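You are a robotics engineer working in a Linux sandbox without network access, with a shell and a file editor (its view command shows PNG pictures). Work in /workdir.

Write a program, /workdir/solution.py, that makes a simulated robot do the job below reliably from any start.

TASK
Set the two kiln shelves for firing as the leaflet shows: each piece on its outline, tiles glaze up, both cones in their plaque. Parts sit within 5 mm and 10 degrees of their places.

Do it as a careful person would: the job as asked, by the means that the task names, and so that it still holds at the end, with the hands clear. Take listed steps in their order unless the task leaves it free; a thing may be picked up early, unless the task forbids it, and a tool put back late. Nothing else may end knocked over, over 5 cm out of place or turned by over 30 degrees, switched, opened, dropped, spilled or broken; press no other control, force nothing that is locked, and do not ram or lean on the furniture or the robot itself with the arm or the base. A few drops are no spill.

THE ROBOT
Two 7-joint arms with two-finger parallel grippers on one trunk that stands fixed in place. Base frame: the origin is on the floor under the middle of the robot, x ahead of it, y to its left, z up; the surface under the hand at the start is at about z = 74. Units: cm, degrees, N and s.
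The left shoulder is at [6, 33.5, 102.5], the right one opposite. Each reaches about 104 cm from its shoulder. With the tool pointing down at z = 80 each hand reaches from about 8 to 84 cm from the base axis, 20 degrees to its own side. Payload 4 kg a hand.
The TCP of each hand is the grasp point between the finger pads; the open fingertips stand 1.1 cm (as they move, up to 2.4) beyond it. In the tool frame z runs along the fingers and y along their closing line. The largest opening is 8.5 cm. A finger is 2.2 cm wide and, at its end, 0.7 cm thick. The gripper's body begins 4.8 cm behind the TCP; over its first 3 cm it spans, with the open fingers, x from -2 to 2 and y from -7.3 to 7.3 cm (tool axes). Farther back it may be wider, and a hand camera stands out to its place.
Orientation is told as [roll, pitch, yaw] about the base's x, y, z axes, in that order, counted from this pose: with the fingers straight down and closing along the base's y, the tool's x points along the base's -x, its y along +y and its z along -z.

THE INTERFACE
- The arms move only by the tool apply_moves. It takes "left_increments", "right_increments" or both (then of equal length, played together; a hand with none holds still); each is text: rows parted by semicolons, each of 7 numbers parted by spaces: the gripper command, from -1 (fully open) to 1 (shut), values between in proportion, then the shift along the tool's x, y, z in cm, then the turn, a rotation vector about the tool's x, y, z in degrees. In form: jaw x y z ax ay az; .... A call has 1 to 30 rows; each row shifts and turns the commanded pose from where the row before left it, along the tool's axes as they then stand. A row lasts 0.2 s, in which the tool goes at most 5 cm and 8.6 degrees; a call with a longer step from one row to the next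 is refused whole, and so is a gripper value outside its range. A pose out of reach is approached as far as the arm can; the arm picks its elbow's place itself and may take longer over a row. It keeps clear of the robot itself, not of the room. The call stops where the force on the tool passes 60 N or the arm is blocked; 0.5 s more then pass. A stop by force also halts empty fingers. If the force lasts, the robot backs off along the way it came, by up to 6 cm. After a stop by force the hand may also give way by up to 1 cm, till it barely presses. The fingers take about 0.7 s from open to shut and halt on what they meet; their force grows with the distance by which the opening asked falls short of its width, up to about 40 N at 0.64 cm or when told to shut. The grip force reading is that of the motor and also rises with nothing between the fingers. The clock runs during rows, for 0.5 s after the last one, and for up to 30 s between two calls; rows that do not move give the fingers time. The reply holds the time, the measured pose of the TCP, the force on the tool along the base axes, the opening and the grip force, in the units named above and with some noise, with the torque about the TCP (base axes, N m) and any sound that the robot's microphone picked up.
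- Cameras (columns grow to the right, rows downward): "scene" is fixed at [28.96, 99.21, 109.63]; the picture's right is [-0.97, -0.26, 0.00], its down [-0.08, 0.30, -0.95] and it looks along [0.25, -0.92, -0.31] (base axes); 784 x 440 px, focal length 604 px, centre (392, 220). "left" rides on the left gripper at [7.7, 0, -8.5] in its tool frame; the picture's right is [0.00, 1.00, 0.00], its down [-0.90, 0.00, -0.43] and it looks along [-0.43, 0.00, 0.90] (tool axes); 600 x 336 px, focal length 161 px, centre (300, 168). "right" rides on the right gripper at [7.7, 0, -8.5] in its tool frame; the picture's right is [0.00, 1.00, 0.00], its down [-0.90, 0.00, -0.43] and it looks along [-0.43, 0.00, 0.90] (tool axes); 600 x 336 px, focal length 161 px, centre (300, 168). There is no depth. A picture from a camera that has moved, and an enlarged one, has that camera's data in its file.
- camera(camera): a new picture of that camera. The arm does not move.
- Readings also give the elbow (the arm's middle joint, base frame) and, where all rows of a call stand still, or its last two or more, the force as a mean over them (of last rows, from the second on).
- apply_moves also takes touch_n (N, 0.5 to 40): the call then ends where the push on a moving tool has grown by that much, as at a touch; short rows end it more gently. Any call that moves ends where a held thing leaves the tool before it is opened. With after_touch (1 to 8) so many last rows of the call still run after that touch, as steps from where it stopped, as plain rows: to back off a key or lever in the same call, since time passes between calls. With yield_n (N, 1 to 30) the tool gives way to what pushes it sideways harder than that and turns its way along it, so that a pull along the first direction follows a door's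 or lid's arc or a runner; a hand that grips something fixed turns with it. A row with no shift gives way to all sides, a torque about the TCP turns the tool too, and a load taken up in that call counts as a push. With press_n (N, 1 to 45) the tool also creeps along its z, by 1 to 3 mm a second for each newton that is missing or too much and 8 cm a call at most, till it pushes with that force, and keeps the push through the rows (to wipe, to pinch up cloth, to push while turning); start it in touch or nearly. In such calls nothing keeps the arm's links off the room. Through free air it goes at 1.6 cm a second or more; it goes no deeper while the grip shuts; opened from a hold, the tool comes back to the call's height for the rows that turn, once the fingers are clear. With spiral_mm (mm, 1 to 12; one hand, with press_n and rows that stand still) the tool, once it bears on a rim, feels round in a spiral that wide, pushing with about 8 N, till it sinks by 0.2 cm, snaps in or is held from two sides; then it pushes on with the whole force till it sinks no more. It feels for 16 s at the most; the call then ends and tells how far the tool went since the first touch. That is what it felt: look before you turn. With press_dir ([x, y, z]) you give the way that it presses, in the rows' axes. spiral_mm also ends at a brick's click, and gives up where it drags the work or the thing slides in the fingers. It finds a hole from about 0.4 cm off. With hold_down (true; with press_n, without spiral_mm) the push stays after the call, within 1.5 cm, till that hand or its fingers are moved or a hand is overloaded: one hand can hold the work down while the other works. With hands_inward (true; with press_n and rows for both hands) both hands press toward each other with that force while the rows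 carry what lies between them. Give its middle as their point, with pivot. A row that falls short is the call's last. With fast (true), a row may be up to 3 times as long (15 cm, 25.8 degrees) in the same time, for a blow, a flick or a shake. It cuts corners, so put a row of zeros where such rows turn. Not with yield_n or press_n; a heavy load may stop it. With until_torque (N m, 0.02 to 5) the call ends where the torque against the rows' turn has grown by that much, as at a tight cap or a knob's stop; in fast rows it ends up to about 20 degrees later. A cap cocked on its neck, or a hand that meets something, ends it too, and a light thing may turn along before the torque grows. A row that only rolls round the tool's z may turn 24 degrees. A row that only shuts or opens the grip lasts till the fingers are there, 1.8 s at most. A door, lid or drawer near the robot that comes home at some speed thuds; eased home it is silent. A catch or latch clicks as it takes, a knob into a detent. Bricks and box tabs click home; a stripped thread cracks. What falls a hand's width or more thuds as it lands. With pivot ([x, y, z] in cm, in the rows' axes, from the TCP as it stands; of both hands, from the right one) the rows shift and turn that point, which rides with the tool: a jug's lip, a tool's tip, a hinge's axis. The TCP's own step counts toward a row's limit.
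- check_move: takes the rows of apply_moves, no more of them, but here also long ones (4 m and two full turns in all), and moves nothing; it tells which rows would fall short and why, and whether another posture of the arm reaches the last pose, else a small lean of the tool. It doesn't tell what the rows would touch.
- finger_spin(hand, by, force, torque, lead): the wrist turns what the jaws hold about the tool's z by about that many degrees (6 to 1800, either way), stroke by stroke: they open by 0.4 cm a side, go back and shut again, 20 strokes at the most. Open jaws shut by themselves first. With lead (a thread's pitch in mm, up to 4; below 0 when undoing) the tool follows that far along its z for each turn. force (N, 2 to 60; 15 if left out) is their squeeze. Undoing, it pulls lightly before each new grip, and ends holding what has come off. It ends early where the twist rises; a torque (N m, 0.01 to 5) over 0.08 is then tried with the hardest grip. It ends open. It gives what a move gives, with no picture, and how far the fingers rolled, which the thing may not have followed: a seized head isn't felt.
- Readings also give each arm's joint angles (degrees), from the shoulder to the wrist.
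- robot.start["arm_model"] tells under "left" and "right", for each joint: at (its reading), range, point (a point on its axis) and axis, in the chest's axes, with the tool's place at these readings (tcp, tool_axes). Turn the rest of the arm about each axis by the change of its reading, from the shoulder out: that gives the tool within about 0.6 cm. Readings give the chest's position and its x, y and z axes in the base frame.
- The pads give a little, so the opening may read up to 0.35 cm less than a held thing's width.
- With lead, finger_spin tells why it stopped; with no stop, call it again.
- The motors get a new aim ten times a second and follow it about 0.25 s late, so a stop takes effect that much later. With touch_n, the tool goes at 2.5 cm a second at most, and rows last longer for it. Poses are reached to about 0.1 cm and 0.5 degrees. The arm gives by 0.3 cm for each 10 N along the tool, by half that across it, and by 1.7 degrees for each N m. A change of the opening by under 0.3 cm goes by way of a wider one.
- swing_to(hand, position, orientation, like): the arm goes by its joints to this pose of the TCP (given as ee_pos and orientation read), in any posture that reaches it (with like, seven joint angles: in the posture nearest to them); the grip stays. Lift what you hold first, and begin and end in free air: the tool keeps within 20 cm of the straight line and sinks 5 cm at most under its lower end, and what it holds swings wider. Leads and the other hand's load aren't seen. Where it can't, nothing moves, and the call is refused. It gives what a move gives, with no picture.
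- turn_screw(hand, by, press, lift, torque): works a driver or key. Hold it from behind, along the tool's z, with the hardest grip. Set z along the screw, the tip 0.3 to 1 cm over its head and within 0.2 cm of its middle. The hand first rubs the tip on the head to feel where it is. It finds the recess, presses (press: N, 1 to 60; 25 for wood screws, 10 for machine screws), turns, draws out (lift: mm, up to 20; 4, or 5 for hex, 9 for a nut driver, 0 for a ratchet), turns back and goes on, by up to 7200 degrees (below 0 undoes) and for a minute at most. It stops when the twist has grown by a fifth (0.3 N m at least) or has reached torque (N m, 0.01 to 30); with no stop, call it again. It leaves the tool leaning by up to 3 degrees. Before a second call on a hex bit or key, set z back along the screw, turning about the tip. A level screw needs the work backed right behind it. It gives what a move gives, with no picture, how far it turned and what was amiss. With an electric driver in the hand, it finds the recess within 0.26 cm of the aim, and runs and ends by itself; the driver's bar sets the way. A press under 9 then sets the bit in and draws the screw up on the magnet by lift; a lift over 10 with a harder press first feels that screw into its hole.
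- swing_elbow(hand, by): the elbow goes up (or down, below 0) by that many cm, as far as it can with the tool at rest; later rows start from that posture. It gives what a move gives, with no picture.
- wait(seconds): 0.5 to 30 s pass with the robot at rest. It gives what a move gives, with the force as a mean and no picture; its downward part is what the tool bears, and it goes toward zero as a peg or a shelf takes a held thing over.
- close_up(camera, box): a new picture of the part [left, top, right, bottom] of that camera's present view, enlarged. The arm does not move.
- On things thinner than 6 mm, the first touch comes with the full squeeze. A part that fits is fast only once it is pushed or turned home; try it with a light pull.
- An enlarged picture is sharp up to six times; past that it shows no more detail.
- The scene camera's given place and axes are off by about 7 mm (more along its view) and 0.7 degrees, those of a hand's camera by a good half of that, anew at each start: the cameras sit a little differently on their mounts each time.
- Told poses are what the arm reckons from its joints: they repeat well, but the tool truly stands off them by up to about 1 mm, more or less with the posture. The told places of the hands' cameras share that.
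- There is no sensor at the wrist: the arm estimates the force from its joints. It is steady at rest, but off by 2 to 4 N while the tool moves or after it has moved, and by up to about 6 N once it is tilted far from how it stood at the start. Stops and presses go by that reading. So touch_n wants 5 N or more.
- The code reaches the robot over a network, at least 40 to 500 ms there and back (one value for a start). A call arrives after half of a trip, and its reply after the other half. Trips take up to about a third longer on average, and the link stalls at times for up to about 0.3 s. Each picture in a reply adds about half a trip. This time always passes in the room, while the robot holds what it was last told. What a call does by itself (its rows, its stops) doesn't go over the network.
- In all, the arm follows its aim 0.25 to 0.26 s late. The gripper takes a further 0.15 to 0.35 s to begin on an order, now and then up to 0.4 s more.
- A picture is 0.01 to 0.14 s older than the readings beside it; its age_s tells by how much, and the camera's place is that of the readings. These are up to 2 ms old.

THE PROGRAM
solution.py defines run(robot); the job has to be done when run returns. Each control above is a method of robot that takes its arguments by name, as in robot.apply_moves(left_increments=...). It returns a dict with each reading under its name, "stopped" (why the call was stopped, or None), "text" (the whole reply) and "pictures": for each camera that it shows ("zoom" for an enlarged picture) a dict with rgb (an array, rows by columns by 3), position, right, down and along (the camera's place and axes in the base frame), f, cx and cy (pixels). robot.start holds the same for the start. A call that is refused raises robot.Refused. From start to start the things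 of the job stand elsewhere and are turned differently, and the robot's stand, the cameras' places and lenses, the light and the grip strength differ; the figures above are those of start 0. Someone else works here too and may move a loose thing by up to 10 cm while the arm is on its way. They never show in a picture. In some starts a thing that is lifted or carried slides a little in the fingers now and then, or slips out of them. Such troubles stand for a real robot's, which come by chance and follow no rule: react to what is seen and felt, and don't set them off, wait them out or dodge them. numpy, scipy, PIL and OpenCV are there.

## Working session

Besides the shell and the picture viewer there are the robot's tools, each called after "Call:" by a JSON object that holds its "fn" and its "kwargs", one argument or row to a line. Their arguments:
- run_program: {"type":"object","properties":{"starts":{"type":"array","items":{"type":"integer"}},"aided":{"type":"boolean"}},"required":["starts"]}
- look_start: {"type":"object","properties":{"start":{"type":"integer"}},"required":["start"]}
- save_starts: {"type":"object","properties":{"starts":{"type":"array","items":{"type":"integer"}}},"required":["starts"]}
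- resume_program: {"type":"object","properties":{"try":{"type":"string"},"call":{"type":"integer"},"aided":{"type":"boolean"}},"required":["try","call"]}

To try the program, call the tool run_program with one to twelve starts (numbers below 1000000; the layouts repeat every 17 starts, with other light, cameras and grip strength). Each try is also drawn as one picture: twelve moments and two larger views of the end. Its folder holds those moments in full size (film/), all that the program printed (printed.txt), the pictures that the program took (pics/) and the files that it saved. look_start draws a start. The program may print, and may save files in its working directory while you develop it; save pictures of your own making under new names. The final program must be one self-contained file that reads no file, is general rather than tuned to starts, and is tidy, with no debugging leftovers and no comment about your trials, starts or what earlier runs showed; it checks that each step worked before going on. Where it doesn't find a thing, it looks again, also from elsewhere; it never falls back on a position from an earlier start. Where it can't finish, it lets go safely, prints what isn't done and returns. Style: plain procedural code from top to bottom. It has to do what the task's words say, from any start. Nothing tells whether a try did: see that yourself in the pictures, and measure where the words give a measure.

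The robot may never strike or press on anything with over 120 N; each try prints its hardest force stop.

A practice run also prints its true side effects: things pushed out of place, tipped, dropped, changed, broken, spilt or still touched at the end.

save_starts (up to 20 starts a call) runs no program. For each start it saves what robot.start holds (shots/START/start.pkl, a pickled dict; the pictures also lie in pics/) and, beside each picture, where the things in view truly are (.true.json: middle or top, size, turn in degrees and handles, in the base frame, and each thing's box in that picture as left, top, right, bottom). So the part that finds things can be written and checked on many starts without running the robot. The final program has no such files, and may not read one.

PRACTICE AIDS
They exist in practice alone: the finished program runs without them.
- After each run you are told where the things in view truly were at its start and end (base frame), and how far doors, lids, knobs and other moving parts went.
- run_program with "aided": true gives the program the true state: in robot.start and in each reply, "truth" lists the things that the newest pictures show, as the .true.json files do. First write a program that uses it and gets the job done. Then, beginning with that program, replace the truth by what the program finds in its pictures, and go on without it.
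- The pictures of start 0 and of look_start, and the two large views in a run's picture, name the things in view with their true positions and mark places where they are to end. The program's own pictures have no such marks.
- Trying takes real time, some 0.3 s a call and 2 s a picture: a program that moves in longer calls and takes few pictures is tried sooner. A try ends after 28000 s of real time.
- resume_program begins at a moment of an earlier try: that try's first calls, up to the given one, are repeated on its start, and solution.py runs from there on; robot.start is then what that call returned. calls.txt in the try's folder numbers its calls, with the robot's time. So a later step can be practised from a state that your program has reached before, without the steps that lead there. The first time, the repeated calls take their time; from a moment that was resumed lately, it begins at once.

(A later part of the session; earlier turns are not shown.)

```bash
cd /workdir && cat src/p6_plan.py src/p8_shelf.py src/p9_run.py
```

```text
# ---------------------------------------------------------------- choosing how to move a piece

HOVER = 6.5
APPROACH = 1.8
RELEASE = 0.6


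@lru_cache(None)
def grips(kind, posture):
    """The ways to hold a piece that lies so: the tool's pose in its frame, the width held, and a cost.

    The steeply pitched ones can bring a fallen piece back to its feet."""
    form, rest, found = FORMS[kind], resting(kind, posture), []
    pitches, slack, bites = (0, 12, 22, 32, 45, -12, -22, -32), form["slack"], form["bites"]
    if posture != "upright":
        pitches, slack, bites = (0, 22, 45, 52, 58, -32, -38), [*slack, 0.6, -0.6], [BITE + 0.08]
    for (facing, width), pitch, offset, bite in product(form["holds"], pitches, slack, bites):
        closing, lean = rest[:3, :3] @ heading(facing + 90), np.sin(np.radians(pitch))
        if abs(closing[2]) < 0.1:
            tip = heading(bearing(closing) - 90) * (offset + 0.6 * lean) + (bite + 1.1 * abs(lean)) * UP
            G = inv(rest) @ tool_pose(*tip, bearing(closing) - 90, pitch) @ pose(z=-fingertip(width))
            rights = pitch == 45 if form["flat"] else not -30 < pitch < 50 and G[2, 2] < 0
            cost = max(pitch / 8, -pitch / 5) + abs(offset) + 3 * (width - form["holds"][0][1] + bite - bites[0])
            handy = cost < 4.5 if posture == "upright" else rights
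            found.append({"G": G, "width": width, "cost": cost, "handy": handy})
    return found


def grips_at(kind, T):
    return grips(kind, posture_of(kind, T))


def all_turns(kind, T):
    turns = FORMS[kind]["turns"]
    return [T @ pose(yaw=360 * k / turns) for k in range(turns)]


def crowding(gaps, things):
    """A cost for these gaps, and the loose pieces that would first have to be moved away."""
    blockers = [thing for thing, gap in zip(things, gaps) if gap < 0.3]
    if any(thing["kind"] not in PIECES or thing["seat"] is not None for thing in blockers):
        return np.inf, []
    return 8 * np.max(1 - gaps[gaps >= 0.3], initial=0) + 30 * len(blockers), blockers


def room_at(piece, T, grip, opening, arriving):
    """The crowding of the hand, opened by that much, at the piece's pose T; if arriving, of the piece too."""
    body = placed(T, FORMS[piece["kind"]]["solids"])
    fingers = hand_at(T @ grip["G"], grip["width"] + opening)
    floor, lowest = levels(body)[0], levels(fingers)[0]
    if lowest < floor + 0.05 or abs((T @ grip["G"])[2, 1]) > 0.35:
        return np.inf, []
    things = [t for t in others(piece) if top_of(t) > floor + 0.3
              and not (t["kind"] == SEATS[piece["kind"]][0] and top_of(t) < lowest and floor > t["T"][2, 3] + 0.2)]
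    return crowding(gaps_to(fingers + body * arriving, things), things)


def arm_cost(hand, T):
    return (strain(hand, T) + strain(hand, moved(T, HOVER * UP))) / 2


def pick_cost(hand, T):
    """The cost for the arm of picking at this pose; least if the hand already hovers over it."""
    way = apart(ARMS[hand]["aim"], moved(T, HOVER * UP))
    return arm_cost(hand, T) + min(way @ [0.4, 0.12], 3) + way[0] / 50


def put_cost(hand, piece, T, grip):
    return arm_cost(hand, T @ grip["G"]) + room_at(piece, T, grip, RELEASE, True)[0]


def room_to_pick(piece, grip):
    """The crowding of the hand that takes this piece, its blockers, and by how much the fingers had best open."""
    rooms = [(*room_at(piece, piece["T"], grip, opening, False), opening) for opening in (1.4, RELEASE)]
    return min(rooms, key=lambda room: room[0] - 2 * room[2])


def best_plan(pieces, goals):
    """The cheapest way for one hand to bring one of the pieces to one of the goals (pose, cost), or None."""
    holds, options = grips_at(pieces[0]["kind"], pieces[0]["T"]), []
    for (g, grip), hand in product(enumerate(holds), SIDE):
        if min(strain(hand, piece["T"] @ grip["G"]) for piece in pieces) == np.inf:
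            continue
        puts = [(cost + arm_cost(hand, goal @ grip["G"]), k) for k, (goal, cost) in enumerate(goals)
                if (goal @ grip["G"])[2, 2] < -0.5]
        for p, piece in enumerate(pieces):
            T = piece["T"] @ grip["G"]
            cost = grip["cost"] + pick_cost(hand, T)
            options += [(cost + onward + norm(goals[k][0][:3, 3] - T[:3, 3]) / 20, hand, p, g, k) for onward, k in puts]

    @lru_cache(None)
    def picking(p, g):
        return room_to_pick(pieces[p], holds[g])

    @lru_cache(None)
    def putting(p, g, k):
        return room_at(pieces[p], goals[k][0], holds[g], RELEASE, True)

    best, least = None, np.inf
    for cost, hand, p, g, k in sorted(options):
        if cost >= least:
            break
        (near, blockers, opening), (far, more) = picking(p, g), putting(p, g, k)
        if cost + near + far < least:
            least = cost + near + far
            best = {"hand": hand, "piece": pieces[p], "grip": holds[g], "opening": opening,
                    "goal": goals[k][0], "blockers": blockers + more, "cost": least,
                    "sites": [pieces[p]["T"][:3, 3], goals[k][0][:3, 3]]}
    return best


def meeting(giver, given, taken):
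    """The pose over the table in which both hands hold a piece by these grips, leaning alike toward each other."""
    a, b, T = given["G"][:3, 2], taken["G"][:3, 2], np.eye(4)
    up, left = -(a + b) / norm(a + b), SIDE[giver] * (b - a) / norm(b - a)
    T[:3, :3] = np.cross(left, up), left, up
    return moved(T, [52, 0, TABLE["z"] + 22] - carry(T, given["G"][:3, 3]))


def plan_handover(piece):
    """The cheapest way for one hand to lift a piece that lies upside down and pass it to the other, or None."""
    kind, options = piece["kind"], []
    for giver, taker in (("left", "right"), ("right", "left")) if posture_of(kind, piece["T"]) == "upside down" else ():
        for given, taken in product(grips_at(kind, piece["T"]), grips(kind, "upright")):
            if given["G"][:3, 2] @ taken["G"][:3, 2] > -0.3:
                T = meeting(giver, given, taken)
                cost = (given["cost"] + taken["cost"] + pick_cost(giver, piece["T"] @ given["G"])
                        + strain(giver, T @ given["G"]) + strain(taker, T @ taken["G"]) - 20 * (T @ given["G"])[2, 2])
                options.append((cost, giver, taker, given, taken))
    best, least = None, np.inf
    for cost, giver, taker, given, taken in sorted(options, key=lambda option: option[0]):
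        if cost >= least:
            break
        hands = [swept(hand_at(g["G"], g["width"] + 0.5), -HOVER * g["G"][:3, 2]) for g in (given, taken)]
        cost += np.interp(distances(*hands).min(), (0.25, 0.3, 1.5), (np.inf, 10, 0))
        near, blockers, opening = room_to_pick(piece, given) if cost < least else (0, [], 0)
        if cost + near < least:
            least = cost + near
            best = {"hand": giver, "piece": piece, "grip": given, "opening": opening, "taker": taker, "taken": taken,
                    "blockers": blockers, "cost": least, "sites": [piece["T"][:3, 3]]}
    return best


def plan_move(piece, goals):
    return best_plan([piece], goals) or plan_handover(piece)


def free_spots(piece, shunned=(), posture=None):
    """Goals on the bare table that both hands reach, away from the shunned points."""
    rest = resting(piece["kind"], posture or posture_of(piece["kind"], piece["T"]))
    spots = np.array(list(product(range(34, 72, 3), range(-42, 43, 3), [TABLE["z"] + 0.5])))
    gaps = np.min([(spots @ s["planes"][:, :3].T + s["planes"][:, 3]).max(axis=1)
                   for thing in others(piece) for s in thing["bulk"]], axis=0) - radius_of(piece["kind"])
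    reach = np.max([norm(spots - shoulder(hand), axis=1) for hand in SIDE], axis=0)
    costs = np.where(gaps > 2, np.maximum(0, 7 - gaps) * 1.5 + np.maximum(0, reach - 68) / 3, np.inf)
    for point in shunned:
        costs += np.maximum(0, 20 - norm((spots - point)[:, :2], axis=1)) * 2
    goals = []
    while len(goals) < 48 and costs.min() < np.inf:
        spot = spots[costs.argmin()]
        goals += [(pose(*spot[:2], TABLE["z"], yaw) @ rest, costs.min()) for yaw in range(0, 360, 30)]
        costs[norm(spots - spot, axis=1) < 12] = np.inf
    return goals


def on_edge(piece):
    return FORMS[piece["kind"]]["flat"] and posture_of(piece["kind"], piece["T"]) not in ("upright", "upside down")


def drags(piece):
    """The ways to press shut fingertips on the top of a piece that is not standing tall.

    A tile on its edge is pressed along a line, about which it can tip over."""
    kind, corners = piece["kind"], piece["solids"][0]["corners"]
    if FORMS[kind]["flat"] or posture_of(kind, piece["T"]) != "upright":
        height = corners[:, 2].max()
        top = 0.85 * corners[corners[:, 2] > height - 0.4].mean(axis=0) + 0.15 * corners.mean(axis=0)
        facings, leans = range(0, 360, 30), [(0, 0), (0, 1), (15, 1.1), (30, 1.1), (45, 1.1)]
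        if on_edge(piece):
            facings = bearing(piece["T"][:, 2]) + np.array([0, 180])
            leans = [(15, 1.1), (-15, -1.1), (30, 1.1), (-30, -1.1)]
        for facing, (pitch, aside) in product(facings, leans):
            start = tool_pose(*top[:2], height + 0.4, facing, pitch) @ pose(aside, 0, -fingertip(0.3))
            yield {"start": start, "gap": 0.3, "shut": None, "askew": 0, "cost": abs(pitch) / 15 + 2 * abs(aside)}


def pinches(piece):
    """The grips on a standing piece set on askew, so that it may turn as the fingers shut."""
    kind = piece["kind"]
    if not FORMS[kind]["flat"] and posture_of(kind, piece["T"]) == "upright":
        for grip, askew in product(grips(kind, "upright"), (14, -14, 26, -26, 38, -38, 48, -48)):
            cos, sin, _ = heading(abs(askew))
            yield {"start": piece["T"] @ pose(yaw=askew) @ grip["G"], "askew": askew, "shut": grip["width"] - 1,
                   "gap": min((grip["width"] + 2.2 * sin) / cos, 2 * radius_of(kind)) + 0.8,
                   "cost": abs(askew) / 3 + grip["cost"] / 3}


def grip_cost(piece, T):
    """What the easiest handy grip on the piece would cost at this pose. Out of reach, nearer counts as better."""
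    least = min(norm((T[:3, 3] - shoulder(hand))[:2]) for hand in SIDE) - 40
    least = least if least > 33 else 60 if piece["astray"] else np.inf
    holds = [grip for grip in grips_at(piece["kind"], T) if grip["handy"]]
    costs = [grip["cost"] + min(arm_cost(hand, T @ grip["G"]) for hand in SIDE) for grip in holds]
    for k in np.argsort(costs):
        if costs[k] < least:
            least = min(least, costs[k] + room_at(piece, T, holds[k], RELEASE, True)[0])
    return least


def swept(solids, shift):
    return [solid(s["corners"], s["corners"] + shift) for s in solids]


def slide(piece, askew, pull, things):
    """Where the piece ends if it is turned and drawn so, what that costs, and the loose pieces in its way."""
    kind, T = piece["kind"], piece["T"]
    end = laid_flat(kind, moved(T @ pose(yaw=askew), pull))
    middle, floor = middle_of(kind, end), foot_of(piece)
    if not (floor - 2.5 < floor_at(middle, 0) < floor + 0.3 and middle[0] > 33 and abs(middle[1]) < 62):
        return end, np.inf, []
    core = [solid(0.8 * s["corners"] + 0.2 * middle_of(kind, T)) for s in piece["solids"]]
    met = [thing for thing, before, after in zip(things, gaps_to(core, things), gaps_to(swept(core, pull), things))
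           if after < before - 0.05 and (before > 0.4 or top_of(thing) > middle_of(kind, T)[2])]
    track = swept(piece["solids"] + placed(moved(end, -pull), FORMS[kind]["solids"]), pull)
    cost, blockers = crowding(gaps_to(track, met), met)
    # A leaning piece is drawn downhill; a tile on its edge is drawn so that it tips over, best with its glaze up.
    downhill = (-T[:3, 2] if on_edge(piece) else T[:3, :3] @ end[2, :3]) * [1, 1, 0]
    along = downhill @ pull / norm(pull)
    cost += 50 * (norm(downhill) - max(along, -0.7 * along * on_edge(piece))) + abs(norm(pull) - 7) / 3
    return end, cost + grip_cost(piece, end) if cost < np.inf else cost, blockers


def plan_tow(piece):
    """How to draw a piece that no hand can lift along the table to where one can, or None."""
    above = [t for t in others(piece) if top_of(t) > foot_of(piece) + 0.3]
    slides, options = {}, []
    for hold, hand in product([*drags(piece), *pinches(piece)], SIDE):
        start = hold["start"]
        cost = hold["cost"] + arm_cost(hand, start)
        if cost < np.inf and crowding(gaps_to(hand_at(start, hold["gap"]), above), above)[0] < np.inf:
            for way, length in product(range(0, 360, 30), (2, 4, 7, 11, 16)):
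                pull, key = heading(way) * length, (hold["askew"], way, length)
                if key not in slides:
                    slides[key] = slide(piece, hold["askew"], pull, above)
                end, onward, blockers = slides[key]
                if onward < np.inf:
                    options.append({**hold, "hand": hand, "pull": pull, "end": end, "blockers": blockers,
                                    "sites": [start[:3, 3], end[:3, 3]], "cost": cost + onward})
    best, least = None, np.inf
    for plan in sorted(options, key=lambda plan: plan["cost"])[:1000]:
        if plan["cost"] >= least:
            break
        cost = plan["cost"] + arm_cost(plan["hand"], moved(plan["start"], plan["pull"]))
        if cost < least:
            near, blockers = crowding(gaps_to(swept(hand_at(plan["start"], plan["gap"]), plan["pull"]), above), above)
            if cost + near < least:
                best, least = {**plan, "blockers": plan["blockers"] + blockers, "cost": cost + near}, cost + near
    return best


# ---------------------------------------------------------------- the upper shelf, pressed between both hands

STANDOFF = 0.7
SQUEEZE = 1.3
SHELF_LIFT = 3.2


def shelf_holds():
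    """The ways to set parted fingers against a side of the shelf. Leaning, they reach a little under it."""
    length, width, _ = FORMS["upper shelf"]["size"]
    fingers = [(5, 0, 1.9), (5, 0, 1.2), (2.5, 0, 1.9), (2.5, 0, 1.2),
               *product([4], (9, -9), [1.7]), *product([2.5], (19, -19), [1.6])]
    for side, lean, camera, (gap, roll, depth) in product((0, 90, 180, 270), (12, 7, 2), (1, -1), fingers):
        edge = heading(side) * (width if side % 180 else length) / 2
        G = tool_pose(*edge, side + 90 + 90 * camera, camera * lean) @ pose(roll=roll)
        cost = (12 - lean) / 2 + (camera < 0) + 4 * (1.9 - depth) + (5 - gap) + abs(roll) / 8 + 2 * bool(side % 180)
        yield {"side": side, "camera": camera, "gap": gap, "cost": cost,
               "G": G @ pose(-1.1 * camera, 0, depth - fingertip(gap))}


def held_at(S, hold, inward=0.0):
    return S @ moved(hold["G"], -inward * heading(hold["side"]))


def glide(A, B, rows):
    step = untwist(inv(A) @ B)
    return [A @ twist(step * s * s * (3 - 2 * s)) for s in np.arange(1, rows + 1) / rows]


def shelf_stops(start, goal):
    high = goal[2, 3] + SHELF_LIFT
    return [start, moved(start, (high - start[2, 3]) * UP), moved(goal, SHELF_LIFT * UP), goal]


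def arm_line(hand, T):
    wrist, elbow = raised_elbow(hand, T)
    joints = [shoulder(hand), elbow, wrist, T[:3, 3] - 12 * T[:3, 2]]
    return np.vstack([np.linspace(a, b, 10) for a, b in zip(joints, joints[1:])])


def hand_options(hand, route, things):
    """The holds with which this hand can follow the shelf along the route."""
    for hold in shelf_holds():
        poses = [held_at(S, hold) for S in route]
        cost = hold["cost"] + max(strain(hand, T) for T in poses)
        if cost < np.inf:
            spots = [*poses[::3], poses[-1], *(held_at(S, hold, -STANDOFF) for S in (route[0], route[-1]))]
            near, blockers = crowding(gaps_to([s for T in spots for s in hand_at(T, hold["gap"])], things), things)
            if near < np.inf:
                lines = np.array([arm_line(hand, T) for T in poses])
                yield {**hold, "cost": cost + near, "blockers": blockers, "arm": lines}


def plan_shelf(shelf, refused):
    """The cheapest goal and pair of holds by which both hands can carry the shelf onto the props, or None."""
    plans = []
    for g, goal in enumerate(seat_poses("upper shelf", 0)):
        stops = shelf_stops(shelf["T"], goal)
        route = [*stops[:2], *glide(*stops[1:3], 8), goal]
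        plans += [{"goal": goal, "left": a, "right": b, "cost": a["cost"] + b["cost"],
                   "blockers": a["blockers"] + b["blockers"],
                   "name": (g, a["side"], a["camera"], b["camera"])}
                  for a, b in product(*(hand_options(hand, route, others(shelf)) for hand in SIDE))
                  if abs(a["side"] - b["side"]) == 180]
    best, least = None, np.inf
    for plan in sorted(plans, key=lambda p: p["cost"]):
        if plan["cost"] >= least:
            break
        between = norm(plan["left"]["arm"][:, :, None] - plan["right"]["arm"][:, None], axis=3).min()
        cost = plan["cost"] + 2 * max(0, 18 - between) + 10 * refused.count(plan["name"])
        hands = (hand_at(plan[hand]["G"], plan[hand]["gap"]) for hand in SIDE)
        if between > 11 and cost < least and distances(*hands).min() > 2:
            sites = [held_at(S, plan[hand])[:3, 3] for S in (shelf["T"], plan["goal"]) for hand in SIDE]
            best, least = {**plan, "sites": sites}, cost
    return best


def go_both(robot, goals, rows=5):
    return play(robot, {hand: glide(ARMS[hand]["aim"], T, rows) + [T] for hand, T in goals.items()})


def shelf_paths(stops):
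    """Both hands' rows for taking what is between them through these poses."""
    path = [S for A, B in zip(stops, stops[1:]) for S in glide(A, B, int(np.clip(apart(A, B) @ [0.7, 0.2], 8, 45)))]
    return {hand: [S @ inv(stops[0]) @ arm["aim"] for S in path] for hand, arm in ARMS.items()}


def see_shelf(robot, shelf):
    """Look at the shelf with both hands. Tells whether it is about where it was thought to be."""
    views = [look(robot, hand) for hand in SIDE]
    T, share = refine_widely(views, "upper shelf", shelf["T"], (1, 1, 0.5, 2, 2, 3))
    LOG.append(("see shelf", untwist(inv(shelf["T"]) @ T).round(2), round(share, 2)))
    if share > 0.5:
        set_pose(shelf, T)
    return share > 0.5


def move_shelf(robot, shelf, aim):
    """Take the held shelf to that pose. Tells whether the arms got there."""
    held = inv(ARMS["left"]["aim"]) @ shelf["T"]
    arrived = play(robot, shelf_paths([shelf["T"], aim]))
    set_pose(shelf, ARMS["left"]["aim"] @ held)
    return arrived


def open_hands(robot, plan, shelf):
    """Ease the pressure on both sides alike, so that the shelf stays put, then step away and up."""
    go_both(robot, {hand: arm["at"] for hand, arm in ARMS.items()})
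    go_both(robot, {hand: moved(arm["aim"], STANDOFF * shelf["T"][:3, :3] @ heading(plan[hand]["side"]))
                    for hand, arm in ARMS.items()})
    go_both(robot, {hand: moved(arm["aim"], HOVER * UP) for hand, arm in ARMS.items()})


def reach_shelf(robot, shelf, plan):
    """Bring both hands over their holds. Tells whether the shelf and the room round it are still as planned."""
    before = shelf["T"]
    for hand in SIDE:
        park(robot, hand)
    for hand in sorted(SIDE, key=lambda h: -held_at(before, plan[h])[0, 3]):
        lift_elbow(robot, hand)
        if not travel(robot, hand, moved(held_at(before, plan[hand], -STANDOFF), (HOVER + 1) * UP), plan[hand]["gap"]):
            return False
    for hand in SIDE:
        study(look(robot, hand))
    shelf["lost"] = not see_shelf(robot, shelf)
    beside = [s for hand in SIDE for s in hand_at(held_at(shelf["T"], plan[hand], -STANDOFF), plan[hand]["gap"])]
    return not any(s["lost"] for s in shelves()) and gaps_to(beside, others(shelf)).min() > 0.15


def press_shelf(robot, shelf, plan):
    """Lower both hands beside the shelf and press on it. Tells whether it is held and the arms can carry it."""
    for hand in SIDE:
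        beside = held_at(shelf["T"], plan[hand], -STANDOFF)
        over = moved(beside, HOVER * UP)
        if not go(robot, hand, over, over, beside, beside, touch_n=10):
            return False
    go_both(robot, {hand: held_at(shelf["T"], plan[hand], SQUEEZE) for hand in SIDE}, 8)
    pressure = np.mean([ARMS[hand]["force"] @ shelf["T"][:3, :3] @ heading(plan[hand]["side"]) for hand in SIDE])
    paths = shelf_paths(shelf_stops(shelf["T"], plan["goal"]))
    report = robot.check_move(**increments({hand: path[::-3][::-1] for hand, path in paths.items()}))
    LOG.append(("pressure", pressure, report["text"]))
    return pressure > 10 and "every row is in reach" in report["text"]


def carry_shelf(robot, shelf, plan):
    """Carry the held shelf onto the props, looking at it on the way. If it does not follow, take it back."""
    stops = shelf_stops(shelf["T"], plan["goal"])
    for k, aim in enumerate([stops[1], stops[2], moved(stops[3], UP)]):
        seen = move_shelf(robot, shelf, aim) and see_shelf(robot, shelf)
        if not (seen and np.all(apart(shelf["T"], aim) < (1.5, 8))):
            for back in stops[k::-1]:
                move_shelf(robot, shelf, back)
            return
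    move_shelf(robot, shelf, moved(stops[3], -0.3 * UP))
    set_pose(shelf, stops[3])


def set_upper_shelf(robot):
    """Get the upper shelf onto the props. Tells whether it sits right."""
    shelf, refused = the("upper shelf"), []
    for _ in range(10):
        plan = shelves_in_place(robot) and plan_shelf(shelf, refused)
        if not plan:
            return False
        if plan["blockers"]:
            refused += [] if clear_way(robot, plan) else [plan["name"]]
            continue
        if reach_shelf(robot, shelf, plan):
            if press_shelf(robot, shelf, plan):
                carry_shelf(robot, shelf, plan)
            open_hands(robot, plan, shelf)
            shelf["lost"] = not see_shelf(robot, shelf)
            if not shelf["lost"] and sits(shelf, 0, 0.3, 2):
                set_pose(shelf, pose(*shelf["T"][:2, 3], plan["goal"][2, 3], bearing(shelf["T"][:, 0])))
                shelf["seat"] = 0
                return True
        refused.append(plan["name"])
    return False


# ---------------------------------------------------------------- the job

def load_shelf(robot, name, steps):
    """Seat the kinds of pieces step by step, until a last look finds them all in place."""
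    kinds, shifts = [kind for step in steps for kind in step], [8, -8, 0, 8]
    for _ in range(4 * len(seats_of(kinds)) + 20):
        if not shelves_in_place(robot):
            break
        step = next((step for step in steps if empty_seats(step)), None)
        doubted = [piece for kind in kinds for piece in all_of(kind) if piece["lost"] and piece["seat"] is not None]
        if doubted:
            review(robot, doubted[0], doubted[0]["seat"])
        elif any(piece["astray"] and set_right(robot, piece) for piece in list(THINGS)):
            continue
        elif not step:
            if all(piece["inspected"] for kind in kinds for piece in all_of(kind) if piece["seat"] is not None):
                return True
            inspect(robot, the(name), kinds)
        elif not fill_next(robot, step):
            if not shifts:
                break
            search(robot, step, shifts.pop(0))
    return False


def run(robot):
    take_readings(robot.start)
    for hand, arm in ARMS.items():
        arm["aim"] = arm["at"]
        arm["first view"] = make_view(hand, robot.start["pictures"][hand])
    done = (survey(robot) and load_shelf(robot, "bottom shelf", [["hexagon"], ["prop"]]) and set_upper_shelf(robot)
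            and load_shelf(robot, "upper shelf", [["plaque"], ["liner", "oblong"], ["cone"]]))
    for hand in SIDE:
        park(robot, hand)
    undone = ", ".join(kind for kind, _ in empty_seats(SEATS)) or "none, but the last check was not finished"
    print("Both shelves are set." if done else f"Not done. Parts not in place: {undone}.")
```

Call:
{"fn": "run_program", "kwargs": {
  "starts": [75,76,77,78,79,80,81,82,83,84,85,86]
}}

```text
start 75: the program ran to its end; ended at 686 s after 357 calls; force stops 0; side effects: none; picture: runs/042_start75/film.png
truly, at the start (base frame, cm): bottom shelf middle [46.4, -23.7, 75.1], turned -8.0 degrees; upper shelf middle [57.4, 10.9, 78.2], turned -87.0 degrees; small hexagon middle [41.9, -46.4, 74.5], turned 129.0 degrees; small hexagon middle [54.7, -42.0, 74.5], turned -27.0 degrees; small hexagon middle [86.2, -43.9, 74.5], turned -51.0 degrees; small hexagon middle [66.2, -54.4, 74.5], turned 45.0 degrees; small hexagon middle [50.6, -66.5, 74.5], turned -22.0 degrees; small hexagon middle [83.6, -55.0, 74.5], turned 160.0 degrees; small hexagon middle [75.1, -42.5, 74.5], turned 163.0 degrees; small hexagon middle [56.3, -56.5, 74.5], turned 80.0 degrees; shelf prop middle [66.5, -23.2, 76.5], turned -147.0 degrees; shelf prop middle [74.8, -10.4, 76.5], turned 168.0 degrees; shelf prop middle [66.2, -41.0, 76.5], turned -56.0 degrees; shelf prop middle [45.0, -5.6, 76.5], turned -55.0 degrees; small oblong middle [61.0, -2.5, 74.5], turned -6.0 degrees; short liner middle [84.8, 20.9, 74.5], turned 34.0 degrees
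truly, at the end (base frame, cm): bottom shelf middle [46.4, -23.7, 75.1], turned -8.0 degrees; upper shelf middle [46.6, -23.6, 82.0], turned -7.0 degrees; small hexagon middle [46.0, -27.0, 76.7], turned -7.0 degrees; small hexagon middle [53.0, -17.9, 76.7], turned -8.0 degrees; small hexagon middle [52.1, -24.4, 76.7], turned 53.0 degrees; small hexagon middle [39.8, -29.5, 76.7], turned 53.0 degrees; small hexagon middle [51.3, -31.2, 76.7], turned 112.0 degrees; small hexagon middle [41.7, -16.2, 76.7], turned -68.0 degrees; small hexagon middle [40.7, -22.8, 76.7], turned 113.0 degrees; shelf prop middle [57.4, -30.8, 78.7], turned -98.0 degrees; shelf prop middle [34.0, -27.5, 78.7], turned -98.0 degrees; small oblong middle [54.4, -28.2, 83.3], turned -7.0 degrees; short liner middle [55.3, -20.5, 83.3], turned -8.0 degrees; witness cone middle [46.9, -20.8, 86.4], turned -8.0 degrees; small oblong middle [38.6, -18.9, 83.3], turned -8.0 degrees; short liner middle [37.7, -26.8, 83.3], turned -7.0 degrees
Both shelves are set.

start 76: the program ran to its end; ended at 718 s after 455 calls; force stops 0; side effects: none; picture: runs/042_start76/film.png
truly, at the start (base frame, cm): bottom shelf middle [60.0, -15.3, 75.1], turned -90.0 degrees; upper shelf middle [56.6, 17.2, 78.2], turned -96.0 degrees; small hexagon middle [81.1, -45.8, 74.5], turned -44.0 degrees; small hexagon middle [39.9, -16.0, 74.5], turned 63.0 degrees; small hexagon middle [55.7, -54.3, 74.5], turned -111.0 degrees; small hexagon middle [38.4, -25.0, 74.5], turned 107.0 degrees; small hexagon middle [53.6, -44.7, 74.5], turned 65.0 degrees; small hexagon middle [33.8, -40.3, 74.5], turned 137.0 degrees; small hexagon middle [79.8, -34.3, 74.5], turned -40.0 degrees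; small hexagon middle [75.3, -24.0, 74.5], turned -93.0 degrees; shelf prop middle [74.8, -15.2, 76.5], turned -60.0 degrees; shelf prop middle [84.3, -26.6, 76.5], turned 160.0 degrees; shelf prop middle [69.1, 29.2, 76.5], turned -57.0 degrees; shelf prop middle [70.8, 7.8, 76.5], turned -74.0 degrees; small oblong middle [66.8, 16.5, 74.5], turned -82.0 degrees; short liner middle [89.6, 30.0, 74.5], turned -85.0 degrees
truly, at the end (base frame, cm): bottom shelf middle [60.0, -15.3, 75.1], turned -90.0 degrees; upper shelf middle [60.1, -15.2, 82.0], turned -90.0 degrees; small hexagon middle [60.0, -21.1, 76.7], turned 91.0 degrees; small hexagon middle [53.3, -21.1, 76.7], turned 150.0 degrees; small hexagon middle [53.3, -9.5, 76.7], turned -150.0 degrees; shelf prop middle [54.4, -3.4, 78.7], turned -90.0 degrees; shelf prop middle [54.8, -27.1, 78.7], turned -179.0 degrees; small oblong middle [56.7, -23.5, 83.3], turned -90.0 degrees; short liner middle [64.3, -23.5, 83.3], turned -90.0 degrees; witness cone middle [57.3, -14.9, 86.4], turned -89.0 degrees; small oblong middle [63.8, -6.9, 83.3], turned 90.0 degrees; short liner middle [56.2, -6.9, 83.3], turned -90.0 degrees; witness cone middle [63.0, -14.9, 86.4], turned -90.0 degrees; cone plaque middle [60.2, -14.9, 83.4], turned -90.0 degrees; insulator bead middle [50.8, -80.0, 75.0], turned -93.0 degrees; insulator bead middle [57.8, -83.0, 75.0], turned -88.0 degrees
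The hexagon slipped out of the fingers; looking for it.
Both shelves are set.

start 77: the program ran to its end; ended at 688 s after 364 calls; force stops 0; side effects: none; picture: runs/042_start77/film.png
truly, at the start (base frame, cm): bottom shelf middle [56.7, -8.7, 75.1], turned -89.0 degrees; upper shelf middle [53.8, 25.8, 78.2], turned -97.0 degrees; small hexagon middle [54.3, -29.3, 74.5], turned -42.0 degrees; small hexagon middle [44.7, -33.0, 74.5], turned -1.0 degrees; small hexagon middle [65.1, -29.8, 74.5], turned -146.0 degrees; small hexagon middle [37.0, -15.7, 74.5], turned 173.0 degrees; small hexagon middle [53.3, -43.5, 74.5], turned 101.0 degrees; small hexagon middle [64.4, -48.3, 74.5], turned -73.0 degrees; small hexagon middle [90.5, -24.1, 74.5], turned -32.0 degrees; small hexagon middle [75.0, -26.5, 74.5], turned -132.0 degrees; shelf prop middle [74.0, -38.8, 76.5], turned -174.0 degrees; shelf prop middle [71.5, -0.9, 76.5], turned 142.0 degrees; shelf prop middle [75.4, 5.4, 76.5], turned 94.0 degrees; shelf prop middle [68.5, 14.3, 76.5], turned 35.0 degrees; small oblong middle [36.3, 24.4, 74.5], turned -9.0 degrees; short liner middle [71.5, 25.8, 74.5], turned 71.0 degrees
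truly, at the end (base frame, cm): bottom shelf middle [56.7, -8.7, 75.1], turned -89.0 degrees; upper shelf middle [56.8, -8.7, 82.0], turned -89.0 degrees; small hexagon middle [56.9, -14.5, 76.7], turned 91.0 degrees; small hexagon middle [50.1, -3.1, 76.7], turned 91.0 degrees; small hexagon middle [50.1, -14.6, 76.7], turned -149.0 degrees; shelf prop middle [51.4, -20.5, 78.7], turned -179.0 degrees; shelf prop middle [62.5, -20.3, 78.7], turned 92.0 degrees; shelf prop middle [51.1, 3.1, 78.7], turned 91.0 degrees; small oblong middle [60.3, -0.3, 83.3], turned 91.0 degrees; short liner middle [52.5, -0.4, 83.3], turned -89.0 degrees; witness cone middle [59.3, -8.7, 86.4], turned 91.0 degrees; small oblong middle [53.4, -16.9, 83.3], turned 91.0 degrees; short liner middle [60.9, -17.0, 83.3], turned 91.0 degrees; witness cone middle [53.7, -8.9, 86.4], turned 91.0 degrees; cone plaque middle [56.5, -8.8, 83.4], turned -89.0 degrees; insulator bead middle [50.8, -75.0, 75.0], turned -93.0 degrees
Both shelves are set.

start 78: the program ran to its end; ended at 573 s after 351 calls; force stops 0; side effects: none; picture: runs/042_start78/film.png
truly, at the start (base frame, cm): bottom shelf middle [48.0, -12.4, 75.1], turned 172.0 degrees; upper shelf middle [60.0, 28.9, 78.2], turned -91.0 degrees; small hexagon middle [75.2, -30.4, 74.5], turned 87.0 degrees; small hexagon middle [39.2, -43.1, 74.5], turned -122.0 degrees; small hexagon middle [58.9, -37.3, 74.5], turned -70.0 degrees; small hexagon middle [40.0, -32.6, 74.5], turned 126.0 degrees; small hexagon middle [83.3, -39.0, 74.5], turned 70.0 degrees; small hexagon middle [63.6, -50.5, 74.5], turned -128.0 degrees; small hexagon middle [48.1, -41.5, 74.5], turned -95.0 degrees; small hexagon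 middle [72.3, -7.3, 74.5], turned -102.0 degrees; shelf prop middle [81.9, -21.3, 76.5], turned -77.0 degrees; shelf prop middle [68.3, -22.2, 76.5], turned -39.0 degrees; shelf prop middle [49.0, 10.8, 76.5], turned 8.0 degrees; shelf prop middle [75.6, 29.9, 76.5], turned -90.0 degrees; small oblong middle [68.8, 12.8, 74.5], turned -113.0 degrees; short liner middle [76.3, 20.5, 74.5], turned -87.0 degrees
truly, at the end (base frame, cm): bottom shelf middle [48.0, -12.4, 75.1], turned 172.0 degrees; upper shelf middle [48.0, -12.6, 82.0], turned -8.0 degrees; small hexagon middle [52.8, -19.8, 76.7], turned -8.0 degrees; small hexagon middle [41.2, -18.3, 76.7], turned -68.0 degrees; small hexagon middle [47.4, -15.8, 76.7], turned -8.0 degrees; small hexagon middle [42.3, -11.6, 76.7], turned 112.0 degrees; small hexagon middle [54.6, -6.7, 76.7], turned 112.0 degrees; small hexagon middle [53.7, -13.3, 76.7], turned -128.0 degrees; small hexagon middle [43.2, -5.0, 76.7], turned -8.0 degrees; shelf prop middle [59.0, -19.7, 78.7], turned -8.0 degrees; shelf prop middle [35.6, -16.4, 78.7], turned -9.0 degrees; small oblong middle [40.4, -7.7, 83.3], turned 172.0 degrees; short liner middle [56.8, -9.4, 83.3], turned -8.0 degrees; witness cone middle [47.9, -15.5, 86.4], turned -8.0 degrees; small oblong middle [55.7, -17.3, 83.3], turned 172.0 degrees; short liner middle [39.3, -15.7, 83.3], turned 172.0 degrees
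Both shelves are set.

start 79: the program ran to its end; ended at 719 s after 382 calls; force stops 0; side effects: none; picture: runs/042_start79/film.png
truly, at the start (base frame, cm): bottom shelf middle [58.3, -15.0, 75.1], turned -90.0 degrees; upper shelf middle [55.6, 23.9, 78.2], turned -89.0 degrees; small hexagon middle [68.1, -52.0, 74.5], turned -2.0 degrees; small hexagon middle [53.6, -37.5, 74.5], turned -18.0 degrees; small hexagon middle [82.0, -30.6, 74.5], turned -4.0 degrees; small hexagon middle [46.6, -50.7, 74.5], turned 41.0 degrees; small hexagon middle [41.0, -35.7, 74.5], turned -114.0 degrees; small hexagon middle [56.1, -56.4, 74.5], turned -128.0 degrees; small hexagon middle [68.0, -42.4, 74.5], turned -65.0 degrees; small hexagon middle [91.6, -34.8, 74.5], turned 10.0 degrees; shelf prop middle [43.6, -2.0, 76.5], turned -1.0 degrees; shelf prop middle [75.5, -21.2, 76.5], turned 148.0 degrees; shelf prop middle [78.0, 24.7, 76.5], turned 165.0 degrees; shelf prop middle [53.4, 3.7, 76.5], turned 154.0 degrees; small oblong middle [67.5, 17.3, 74.5], turned 165.0 degrees; short liner middle [69.6, 7.1, 74.5], turned 16.0 degrees
truly, at the end (base frame, cm): bottom shelf middle [58.3, -15.0, 75.1], turned -90.0 degrees; upper shelf middle [58.4, -15.0, 82.0], turned -91.0 degrees; small hexagon middle [51.6, -9.2, 76.7], turned -30.0 degrees; small hexagon middle [51.7, -20.8, 76.7], turned 30.0 degrees; small hexagon middle [58.3, -20.8, 76.7], turned 150.0 degrees; small hexagon middle [65.1, -9.2, 76.7], turned -90.0 degrees; small hexagon middle [65.0, -20.7, 76.7], turned -30.0 degrees; shelf prop middle [52.8, -26.9, 78.7], turned 180.0 degrees; shelf prop middle [64.0, -26.8, 78.7], turned 89.0 degrees; shelf prop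 middle [52.8, -3.2, 78.7], turned 90.0 degrees; small oblong middle [54.7, -23.3, 83.3], turned 89.0 degrees; short liner middle [54.2, -6.7, 83.3], turned -90.0 degrees; witness cone middle [55.3, -15.0, 86.4], turned -90.0 degrees; small oblong middle [62.2, -6.9, 83.3], turned -91.0 degrees; short liner middle [62.5, -23.4, 83.3], turned -90.0 degrees; witness cone middle [60.9, -15.0, 86.4], turned -90.0 degrees
Both shelves are set.

start 80: the program ran to its end; ended at 964 s after 448 calls; force stops 0; side effects: none; picture: runs/042_start80/film.png
truly, at the start (base frame, cm): bottom shelf middle [50.6, -25.4, 75.1], turned 30.0 degrees; upper shelf middle [51.1, 12.6, 78.2], turned -90.0 degrees; small hexagon middle [60.8, -52.9, 74.5], turned 47.0 degrees; small hexagon middle [87.9, -42.5, 74.5], turned 163.0 degrees; small hexagon middle [74.6, -53.2, 74.5], turned -129.0 degrees; small hexagon middle [45.4, -58.5, 74.5], turned -179.0 degrees; small hexagon middle [57.1, -64.8, 74.5], turned 16.0 degrees; small hexagon middle [43.2, -48.9, 74.5], turned -9.0 degrees; small hexagon middle [69.1, -64.5, 74.5], turned -1.0 degrees; small hexagon middle [76.2, -41.0, 74.5], turned 0.0 degrees; shelf prop middle [89.8, -31.4, 76.5], turned -85.0 degrees; shelf prop middle [62.1, 18.7, 76.5], turned 145.0 degrees; shelf prop middle [72.4, -12.5, 76.5], turned 6.0 degrees; shelf prop middle [63.6, -1.1, 76.5], turned 13.0 degrees; small oblong middle [85.1, 26.5, 74.5], turned 70.0 degrees; short liner middle [70.2, 6.9, 74.5], turned -38.0 degrees
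truly, at the end (base frame, cm): bottom shelf middle [50.6, -25.4, 75.1], turned 30.0 degrees; upper shelf middle [50.6, -25.5, 82.0], turned -150.0 degrees; small hexagon middle [52.2, -28.4, 76.7], turned 29.0 degrees; small hexagon middle [48.9, -34.0, 76.7], turned 89.0 degrees; small hexagon middle [58.9, -28.3, 76.7], turned -150.0 degrees; small hexagon middle [55.6, -22.6, 76.7], turned -91.0 degrees; small hexagon middle [42.3, -22.4, 76.7], turned -31.0 degrees; small hexagon middle [52.3, -16.7, 76.7], turned 90.0 degrees; shelf prop middle [43.1, -36.1, 78.7], turned -150.0 degrees; shelf prop middle [63.7, -24.4, 78.7], turned 30.0 degrees; small oblong middle [41.5, -26.5, 83.3], turned -151.0 degrees; short liner middle [55.9, -17.8, 83.3], turned 29.0 degrees; witness cone middle [49.5, -23.2, 86.4], turned 29.0 degrees; small oblong middle [59.5, -24.6, 83.3], turned -150.0 degrees; short liner middle [45.4, -33.3, 83.3], turned 30.0 degrees; witness cone middle [52.2, -28.1, 86.4], turned 29.0 degrees
Both shelves are set.

start 81: the program ran to its end; ended at 923 s after 444 calls; force stops 0; side effects: none; picture: runs/042_start81/film.png
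truly, at the start (base frame, cm): bottom shelf middle [58.3, -5.0, 75.1], turned -90.0 degrees; upper shelf middle [55.2, 31.9, 78.2], turned -88.0 degrees; small hexagon middle [35.8, -7.9, 74.5], turned 44.0 degrees; small hexagon middle [61.3, -24.3, 74.5], turned 0.0 degrees; small hexagon middle [75.7, -37.6, 74.5], turned -39.0 degrees; small hexagon middle [45.4, -31.8, 74.5], turned 150.0 degrees; small hexagon middle [69.7, -26.2, 74.5], turned -114.0 degrees; small hexagon middle [84.6, -21.0, 74.5], turned 89.0 degrees; small hexagon middle [51.2, -44.2, 74.5], turned -37.0 degrees; small hexagon middle [75.5, -17.2, 74.5], turned -80.0 degrees; shelf prop middle [76.8, -4.1, 76.5], turned 106.0 degrees; shelf prop middle [75.9, 3.3, 76.5], turned -85.0 degrees; shelf prop middle [74.9, 41.6, 76.5], turned 142.0 degrees; shelf prop middle [56.8, 14.4, 76.5], turned 102.0 degrees; small oblong middle [40.4, 22.6, 74.5], turned -110.0 degrees; short liner middle [87.5, 38.8, 74.5], turned 124.0 degrees
truly, at the end (base frame, cm): bottom shelf middle [58.3, -5.0, 75.1], turned -90.0 degrees; upper shelf middle [58.3, -5.1, 82.0], turned -89.0 degrees; small hexagon middle [51.7, -10.8, 76.7], turned -30.0 degrees; small hexagon middle [51.6, 0.8, 76.7], turned -30.0 degrees; small hexagon middle [65.1, 0.7, 76.7], turned -90.0 degrees; shelf prop middle [52.8, -16.7, 78.7], turned 90.0 degrees; shelf prop middle [52.8, 6.8, 78.7], turned 180.0 degrees; small oblong middle [54.8, -13.6, 83.3], turned -90.0 degrees; short liner middle [62.6, -13.5, 83.3], turned 90.0 degrees; witness cone middle [61.0, -5.2, 86.4], turned -92.0 degrees; small oblong middle [61.8, 3.2, 83.3], turned -89.0 degrees; short liner middle [54.3, 3.1, 83.3], turned 91.0 degrees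; witness cone middle [55.4, -5.1, 86.4], turned -90.0 degrees; cone plaque middle [58.2, -5.2, 83.4], turned 90.0 degrees; insulator bead middle [50.8, -70.0, 75.0], turned -93.0 degrees; insulator bead middle [57.8, -73.0, 75.0], turned -88.0 degrees
Both shelves are set.

start 82: the program ran to its end; ended at 577 s after 379 calls; force stops 0; side effects: none; picture: runs/042_start82/film.png
truly, at the start (base frame, cm): bottom shelf middle [57.3, -16.6, 75.1], turned -91.0 degrees; upper shelf middle [58.8, 23.8, 78.2], turned -87.0 degrees; small hexagon middle [38.7, -22.7, 74.5], turned -68.0 degrees; small hexagon middle [32.6, -33.3, 74.5], turned 57.0 degrees; small hexagon middle [88.1, -30.8, 74.5], turned 95.0 degrees; small hexagon middle [45.7, -42.8, 74.5], turned -9.0 degrees; small hexagon middle [52.8, -54.9, 74.5], turned -173.0 degrees; small hexagon middle [78.6, -46.7, 74.5], turned -74.0 degrees; small hexagon middle [75.2, -29.2, 74.5], turned -108.0 degrees; small hexagon middle [56.6, -36.8, 74.5], turned -13.0 degrees; shelf prop middle [67.5, -43.8, 76.5], turned 4.0 degrees; shelf prop middle [39.6, -6.7, 76.5], turned 15.0 degrees; shelf prop middle [75.3, -19.7, 76.5], turned -3.0 degrees; shelf prop middle [72.7, -5.3, 76.5], turned 134.0 degrees; small oblong middle [64.5, 5.6, 74.5], turned -96.0 degrees; short liner middle [72.7, 18.6, 74.5], turned -97.0 degrees
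truly, at the end (base frame, cm): bottom shelf middle [57.3, -16.6, 75.1], turned -91.0 degrees; upper shelf middle [57.4, -16.7, 82.0], turned -91.0 degrees; small hexagon middle [57.4, -10.7, 76.7], turned 29.0 degrees; small hexagon middle [50.4, -22.3, 76.7], turned 89.0 degrees; small hexagon middle [57.2, -22.4, 76.7], turned -31.0 degrees; small hexagon middle [50.7, -10.7, 76.7], turned -152.0 degrees; small hexagon middle [54.0, -16.5, 76.7], turned -31.0 degrees; shelf prop middle [51.4, -28.4, 78.7], turned -1.0 degrees; shelf prop middle [52.0, -4.7, 78.7], turned -1.0 degrees; shelf prop middle [62.7, -28.6, 78.7], turned -1.0 degrees; small oblong middle [61.2, -8.5, 83.3], turned -91.0 degrees; short liner middle [61.5, -25.1, 83.3], turned -92.0 degrees; witness cone middle [60.1, -16.7, 86.4], turned 89.0 degrees; small oblong middle [53.6, -25.1, 83.3], turned 89.0 degrees; short liner middle [53.3, -8.3, 83.3], turned 89.0 degrees; witness cone middle [54.5, -16.6, 86.4], turned 88.0 degrees
Both shelves are set.

start 83: the program ran to its end; ended at 741 s after 438 calls; force stops 0; side effects: none; picture: runs/042_start83/film.png
truly, at the start (base frame, cm): bottom shelf middle [58.3, -25.0, 75.1], turned -90.0 degrees; upper shelf middle [51.7, 13.5, 78.2], turned -75.0 degrees; small hexagon middle [36.7, -26.5, 74.5], turned -44.0 degrees; small hexagon middle [59.9, -54.9, 74.5], turned -75.0 degrees; small hexagon middle [60.4, -46.2, 74.5], turned -73.0 degrees; small hexagon middle [44.4, -64.3, 74.5], turned 164.0 degrees; small hexagon middle [36.2, -40.8, 74.5], turned 57.0 degrees; small hexagon middle [50.4, -48.4, 74.5], turned -166.0 degrees; small hexagon middle [73.6, -42.0, 74.5], turned -86.0 degrees;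 small hexagon middle [89.4, -43.0, 74.5], turned -61.0 degrees; shelf prop middle [35.5, -13.2, 76.5], turned -108.0 degrees; shelf prop middle [60.1, -5.6, 76.5], turned -125.0 degrees; shelf prop middle [73.3, -10.2, 76.5], turned -109.0 degrees; shelf prop middle [73.2, 28.5, 76.5], turned 54.0 degrees; small oblong middle [68.7, 3.4, 74.5], turned 31.0 degrees; short liner middle [70.5, 15.8, 74.5], turned -136.0 degrees
truly, at the end (base frame, cm): bottom shelf middle [58.3, -25.0, 75.1], turned -90.0 degrees; upper shelf middle [58.4, -25.1, 82.0], turned -91.0 degrees; small hexagon middle [51.6, -19.1, 76.7], turned -90.0 degrees; small hexagon middle [51.6, -30.8, 76.7], turned 90.0 degrees; small hexagon middle [65.0, -30.7, 76.7], turned -30.0 degrees; shelf prop middle [63.9, -13.2, 78.7], turned -180.0 degrees; shelf prop middle [52.7, -13.1, 78.7], turned 180.0 degrees; shelf prop middle [52.7, -36.8, 78.7], turned -91.0 degrees; shelf prop middle [64.0, -36.7, 78.7], turned -90.0 degrees; small oblong middle [62.1, -16.9, 83.3], turned 90.0 degrees; short liner middle [54.4, -16.6, 83.3], turned 90.0 degrees; witness cone middle [55.7, -25.0, 86.4], turned -91.0 degrees; small oblong middle [54.9, -33.1, 83.3], turned 89.0 degrees; short liner middle [62.7, -33.4, 83.3], turned 89.0 degrees; witness cone middle [61.3, -25.1, 86.4], turned -91.0 degrees; cone plaque middle [58.5, -25.0, 83.4], turned -90.0 degrees
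The hexagon was not where the fingers closed; looking again.
The hexagon slipped out of the fingers; looking for it.
The hexagon slipped out of the fingers; looking for it.
Both shelves are set.

start 84: the program ran to its end; ended at 787 s after 456 calls; force stops 0; side effects: none; picture: runs/042_start84/film.png
truly, at the start (base frame, cm): bottom shelf middle [46.7, -20.9, 75.1], turned 131.0 degrees; upper shelf middle [53.9, 9.2, 78.2], turned -88.0 degrees; small hexagon middle [51.0, -47.2, 74.5], turned -77.0 degrees; small hexagon middle [39.6, -50.9, 74.5], turned 28.0 degrees; small hexagon middle [69.6, -45.6, 74.5], turned -54.0 degrees; small hexagon middle [47.1, -59.6, 74.5], turned -94.0 degrees; small hexagon middle [58.1, -58.6, 74.5], turned -115.0 degrees; small hexagon middle [70.9, -55.4, 74.5], turned -88.0 degrees; small hexagon middle [74.8, -35.8, 74.5], turned -56.0 degrees; small hexagon middle [82.0, -48.5, 74.5], turned 38.0 degrees; shelf prop middle [85.8, -39.9, 76.5], turned -17.0 degrees; shelf prop middle [74.6, -8.7, 76.5], turned 21.0 degrees; shelf prop middle [74.0, -20.6, 76.5], turned -147.0 degrees; shelf prop middle [67.7, 5.0, 76.5], turned 149.0 degrees; small oblong middle [30.2, 20.5, 74.5], turned 1.0 degrees; short liner middle [77.5, 21.4, 74.5], turned -155.0 degrees
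truly, at the end (base frame, cm): bottom shelf middle [46.7, -20.9, 75.1], turned 131.0 degrees; upper shelf middle [46.9, -21.0, 82.0], turned -49.0 degrees; small hexagon middle [44.2, -23.1, 76.7], turned -49.0 degrees; small hexagon middle [37.9, -20.9, 76.7], turned -49.0 degrees; small hexagon middle [45.5, -29.7, 76.7], turned 11.0 degrees; small hexagon middle [48.1, -12.2, 76.7], turned 11.0 degrees; small hexagon middle [55.6, -21.0, 76.7], turned 71.0 degrees; shelf prop middle [58.8, -26.2, 78.7], turned -49.0 degrees; shelf prop middle [50.3, -33.6, 78.7], turned -49.0 degrees; shelf prop middle [34.8, -15.6, 78.7], turned 131.0 degrees; small oblong middle [49.7, -29.6, 83.3], turned -49.0 degrees; short liner middle [38.2, -17.4, 83.3], turned 131.0 degrees; witness cone middle [48.9, -19.1, 86.4], turned -48.0 degrees; small oblong middle [44.1, -12.4, 83.3], turned -49.0 degrees; short liner middle [55.4, -24.6, 83.3], turned -49.0 degrees; witness cone middle [44.6, -22.8, 86.4], turned -50.0 degrees
The hexagon slipped out of the fingers; looking for it.
Both shelves are set.

start 85: the program ran to its end; ended at 645 s after 414 calls; force stops 0; side effects: none; picture: runs/042_start85/film.png
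truly, at the start (base frame, cm): bottom shelf middle [58.0, -14.6, 75.1], turned -89.0 degrees; upper shelf middle [49.9, 22.9, 78.2], turned -67.0 degrees; small hexagon middle [40.5, -23.6, 74.5], turned -3.0 degrees; small hexagon middle [69.3, -55.6, 74.5], turned 91.0 degrees; small hexagon middle [75.9, -27.3, 74.5], turned -124.0 degrees; small hexagon middle [45.8, -35.8, 74.5], turned -137.0 degrees; small hexagon middle [44.0, -45.9, 74.5], turned 149.0 degrees; small hexagon middle [60.3, -41.5, 74.5], turned 56.0 degrees; small hexagon middle [70.8, -46.4, 74.5], turned 178.0 degrees; small hexagon middle [87.3, -44.4, 74.5], turned 101.0 degrees; shelf prop middle [68.7, -37.6, 76.5], turned 119.0 degrees; shelf prop middle [75.1, -0.7, 76.5], turned -137.0 degrees; shelf prop middle [74.5, -17.1, 76.5], turned -29.0 degrees; shelf prop middle [70.5, 6.7, 76.5], turned -159.0 degrees; small oblong middle [75.1, 46.4, 74.5], turned 95.0 degrees; short liner middle [80.7, 36.8, 74.5], turned -92.0 degrees
truly, at the end (base frame, cm): bottom shelf middle [58.0, -14.6, 75.1], turned -89.0 degrees; upper shelf middle [58.1, -14.6, 82.0], turned -89.0 degrees; small hexagon middle [51.4, -20.5, 76.7], turned 151.0 degrees; small hexagon middle [64.7, -8.7, 76.7], turned -89.0 degrees; small hexagon middle [58.2, -20.4, 76.7], turned -89.0 degrees; small hexagon middle [51.3, -8.9, 76.7], turned 151.0 degrees; small hexagon middle [64.8, -20.4, 76.7], turned 91.0 degrees; shelf prop middle [52.3, -2.9, 78.7], turned 91.0 degrees; shelf prop middle [52.5, -26.4, 78.7], turned -179.0 degrees; shelf prop middle [63.8, -26.4, 78.7], turned -178.0 degrees; small oblong middle [54.6, -22.9, 83.3], turned -89.0 degrees; short liner middle [62.3, -22.8, 83.3],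 turned -90.0 degrees; witness cone middle [55.2, -14.4, 86.4], turned -89.0 degrees; small oblong middle [61.5, -6.3, 83.3], turned -90.0 degrees; short liner middle [53.8, -6.2, 83.3], turned 91.0 degrees; witness cone middle [60.7, -14.3, 86.4], turned -90.0 degrees
The hexagon slipped out of the fingers; looking for it.
The plaque slipped out of the fingers; looking for it.
Both shelves are set.

start 86: the program ran to its end; ended at 634 s after 367 calls; force stops 0; side effects: none; picture: runs/042_start86/film.png
truly, at the start (base frame, cm): bottom shelf middle [53.7, -11.0, 75.1], turned 54.0 degrees; upper shelf middle [51.6, 22.1, 78.2], turned -65.0 degrees; small hexagon middle [51.1, -41.9, 74.5], turned -78.0 degrees; small hexagon middle [58.9, -36.4, 74.5], turned -81.0 degrees; small hexagon middle [67.9, -38.6, 74.5], turned -104.0 degrees; small hexagon middle [35.1, -36.1, 74.5], turned -1.0 degrees; small hexagon middle [44.6, -51.1, 74.5], turned 122.0 degrees; small hexagon middle [62.2, -48.8, 74.5], turned 27.0 degrees; small hexagon middle [82.8, -44.7, 74.5], turned -85.0 degrees; small hexagon middle [79.1, -34.8, 74.5], turned 43.0 degrees; shelf prop middle [76.0, -8.5, 76.5], turned 1.0 degrees; shelf prop middle [85.3, -26.7, 76.5], turned 66.0 degrees; shelf prop middle [69.7, 14.4, 76.5], turned -109.0 degrees; shelf prop middle [70.9, 22.6, 76.5], turned 120.0 degrees; small oblong middle [71.7, 29.7, 74.5], turned 173.0 degrees; short liner middle [74.8, 14.0, 74.5], turned -82.0 degrees
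truly, at the end (base frame, cm): bottom shelf middle [53.7, -11.0, 75.1], turned 54.0 degrees; upper shelf middle [53.7, -11.0, 82.0], turned -126.0 degrees; small hexagon middle [56.5, -13.0, 76.7], turned -126.0 degrees; small hexagon middle [44.9, -11.7, 76.7], turned -7.0 degrees; small hexagon middle [51.8, -2.4, 76.7], turned -126.0 degrees; small hexagon middle [55.8, -19.7, 76.7], turned -126.0 degrees; small hexagon middle [62.5, -10.4, 76.7], turned 54.0 degrees; shelf prop middle [42.3, -17.2, 78.7], turned -36.0 degrees; shelf prop middle [51.4, -23.9, 78.7], turned 144.0 degrees; shelf prop middle [56.1, 1.7, 78.7], turned 54.0 degrees; small oblong middle [61.5, -6.3, 83.3], turned -126.0 degrees; short liner middle [52.1, -20.2, 83.3], turned -126.0 degrees; witness cone middle [56.0, -12.4, 86.4], turned 54.0 degrees; small oblong middle [45.8, -15.6, 83.3], turned 54.0 degrees; short liner middle [55.2, -1.9, 83.3], turned -126.0 degrees; witness cone middle [51.5, -9.2, 86.4], turned 54.0 degrees
Both shelves are set.
```

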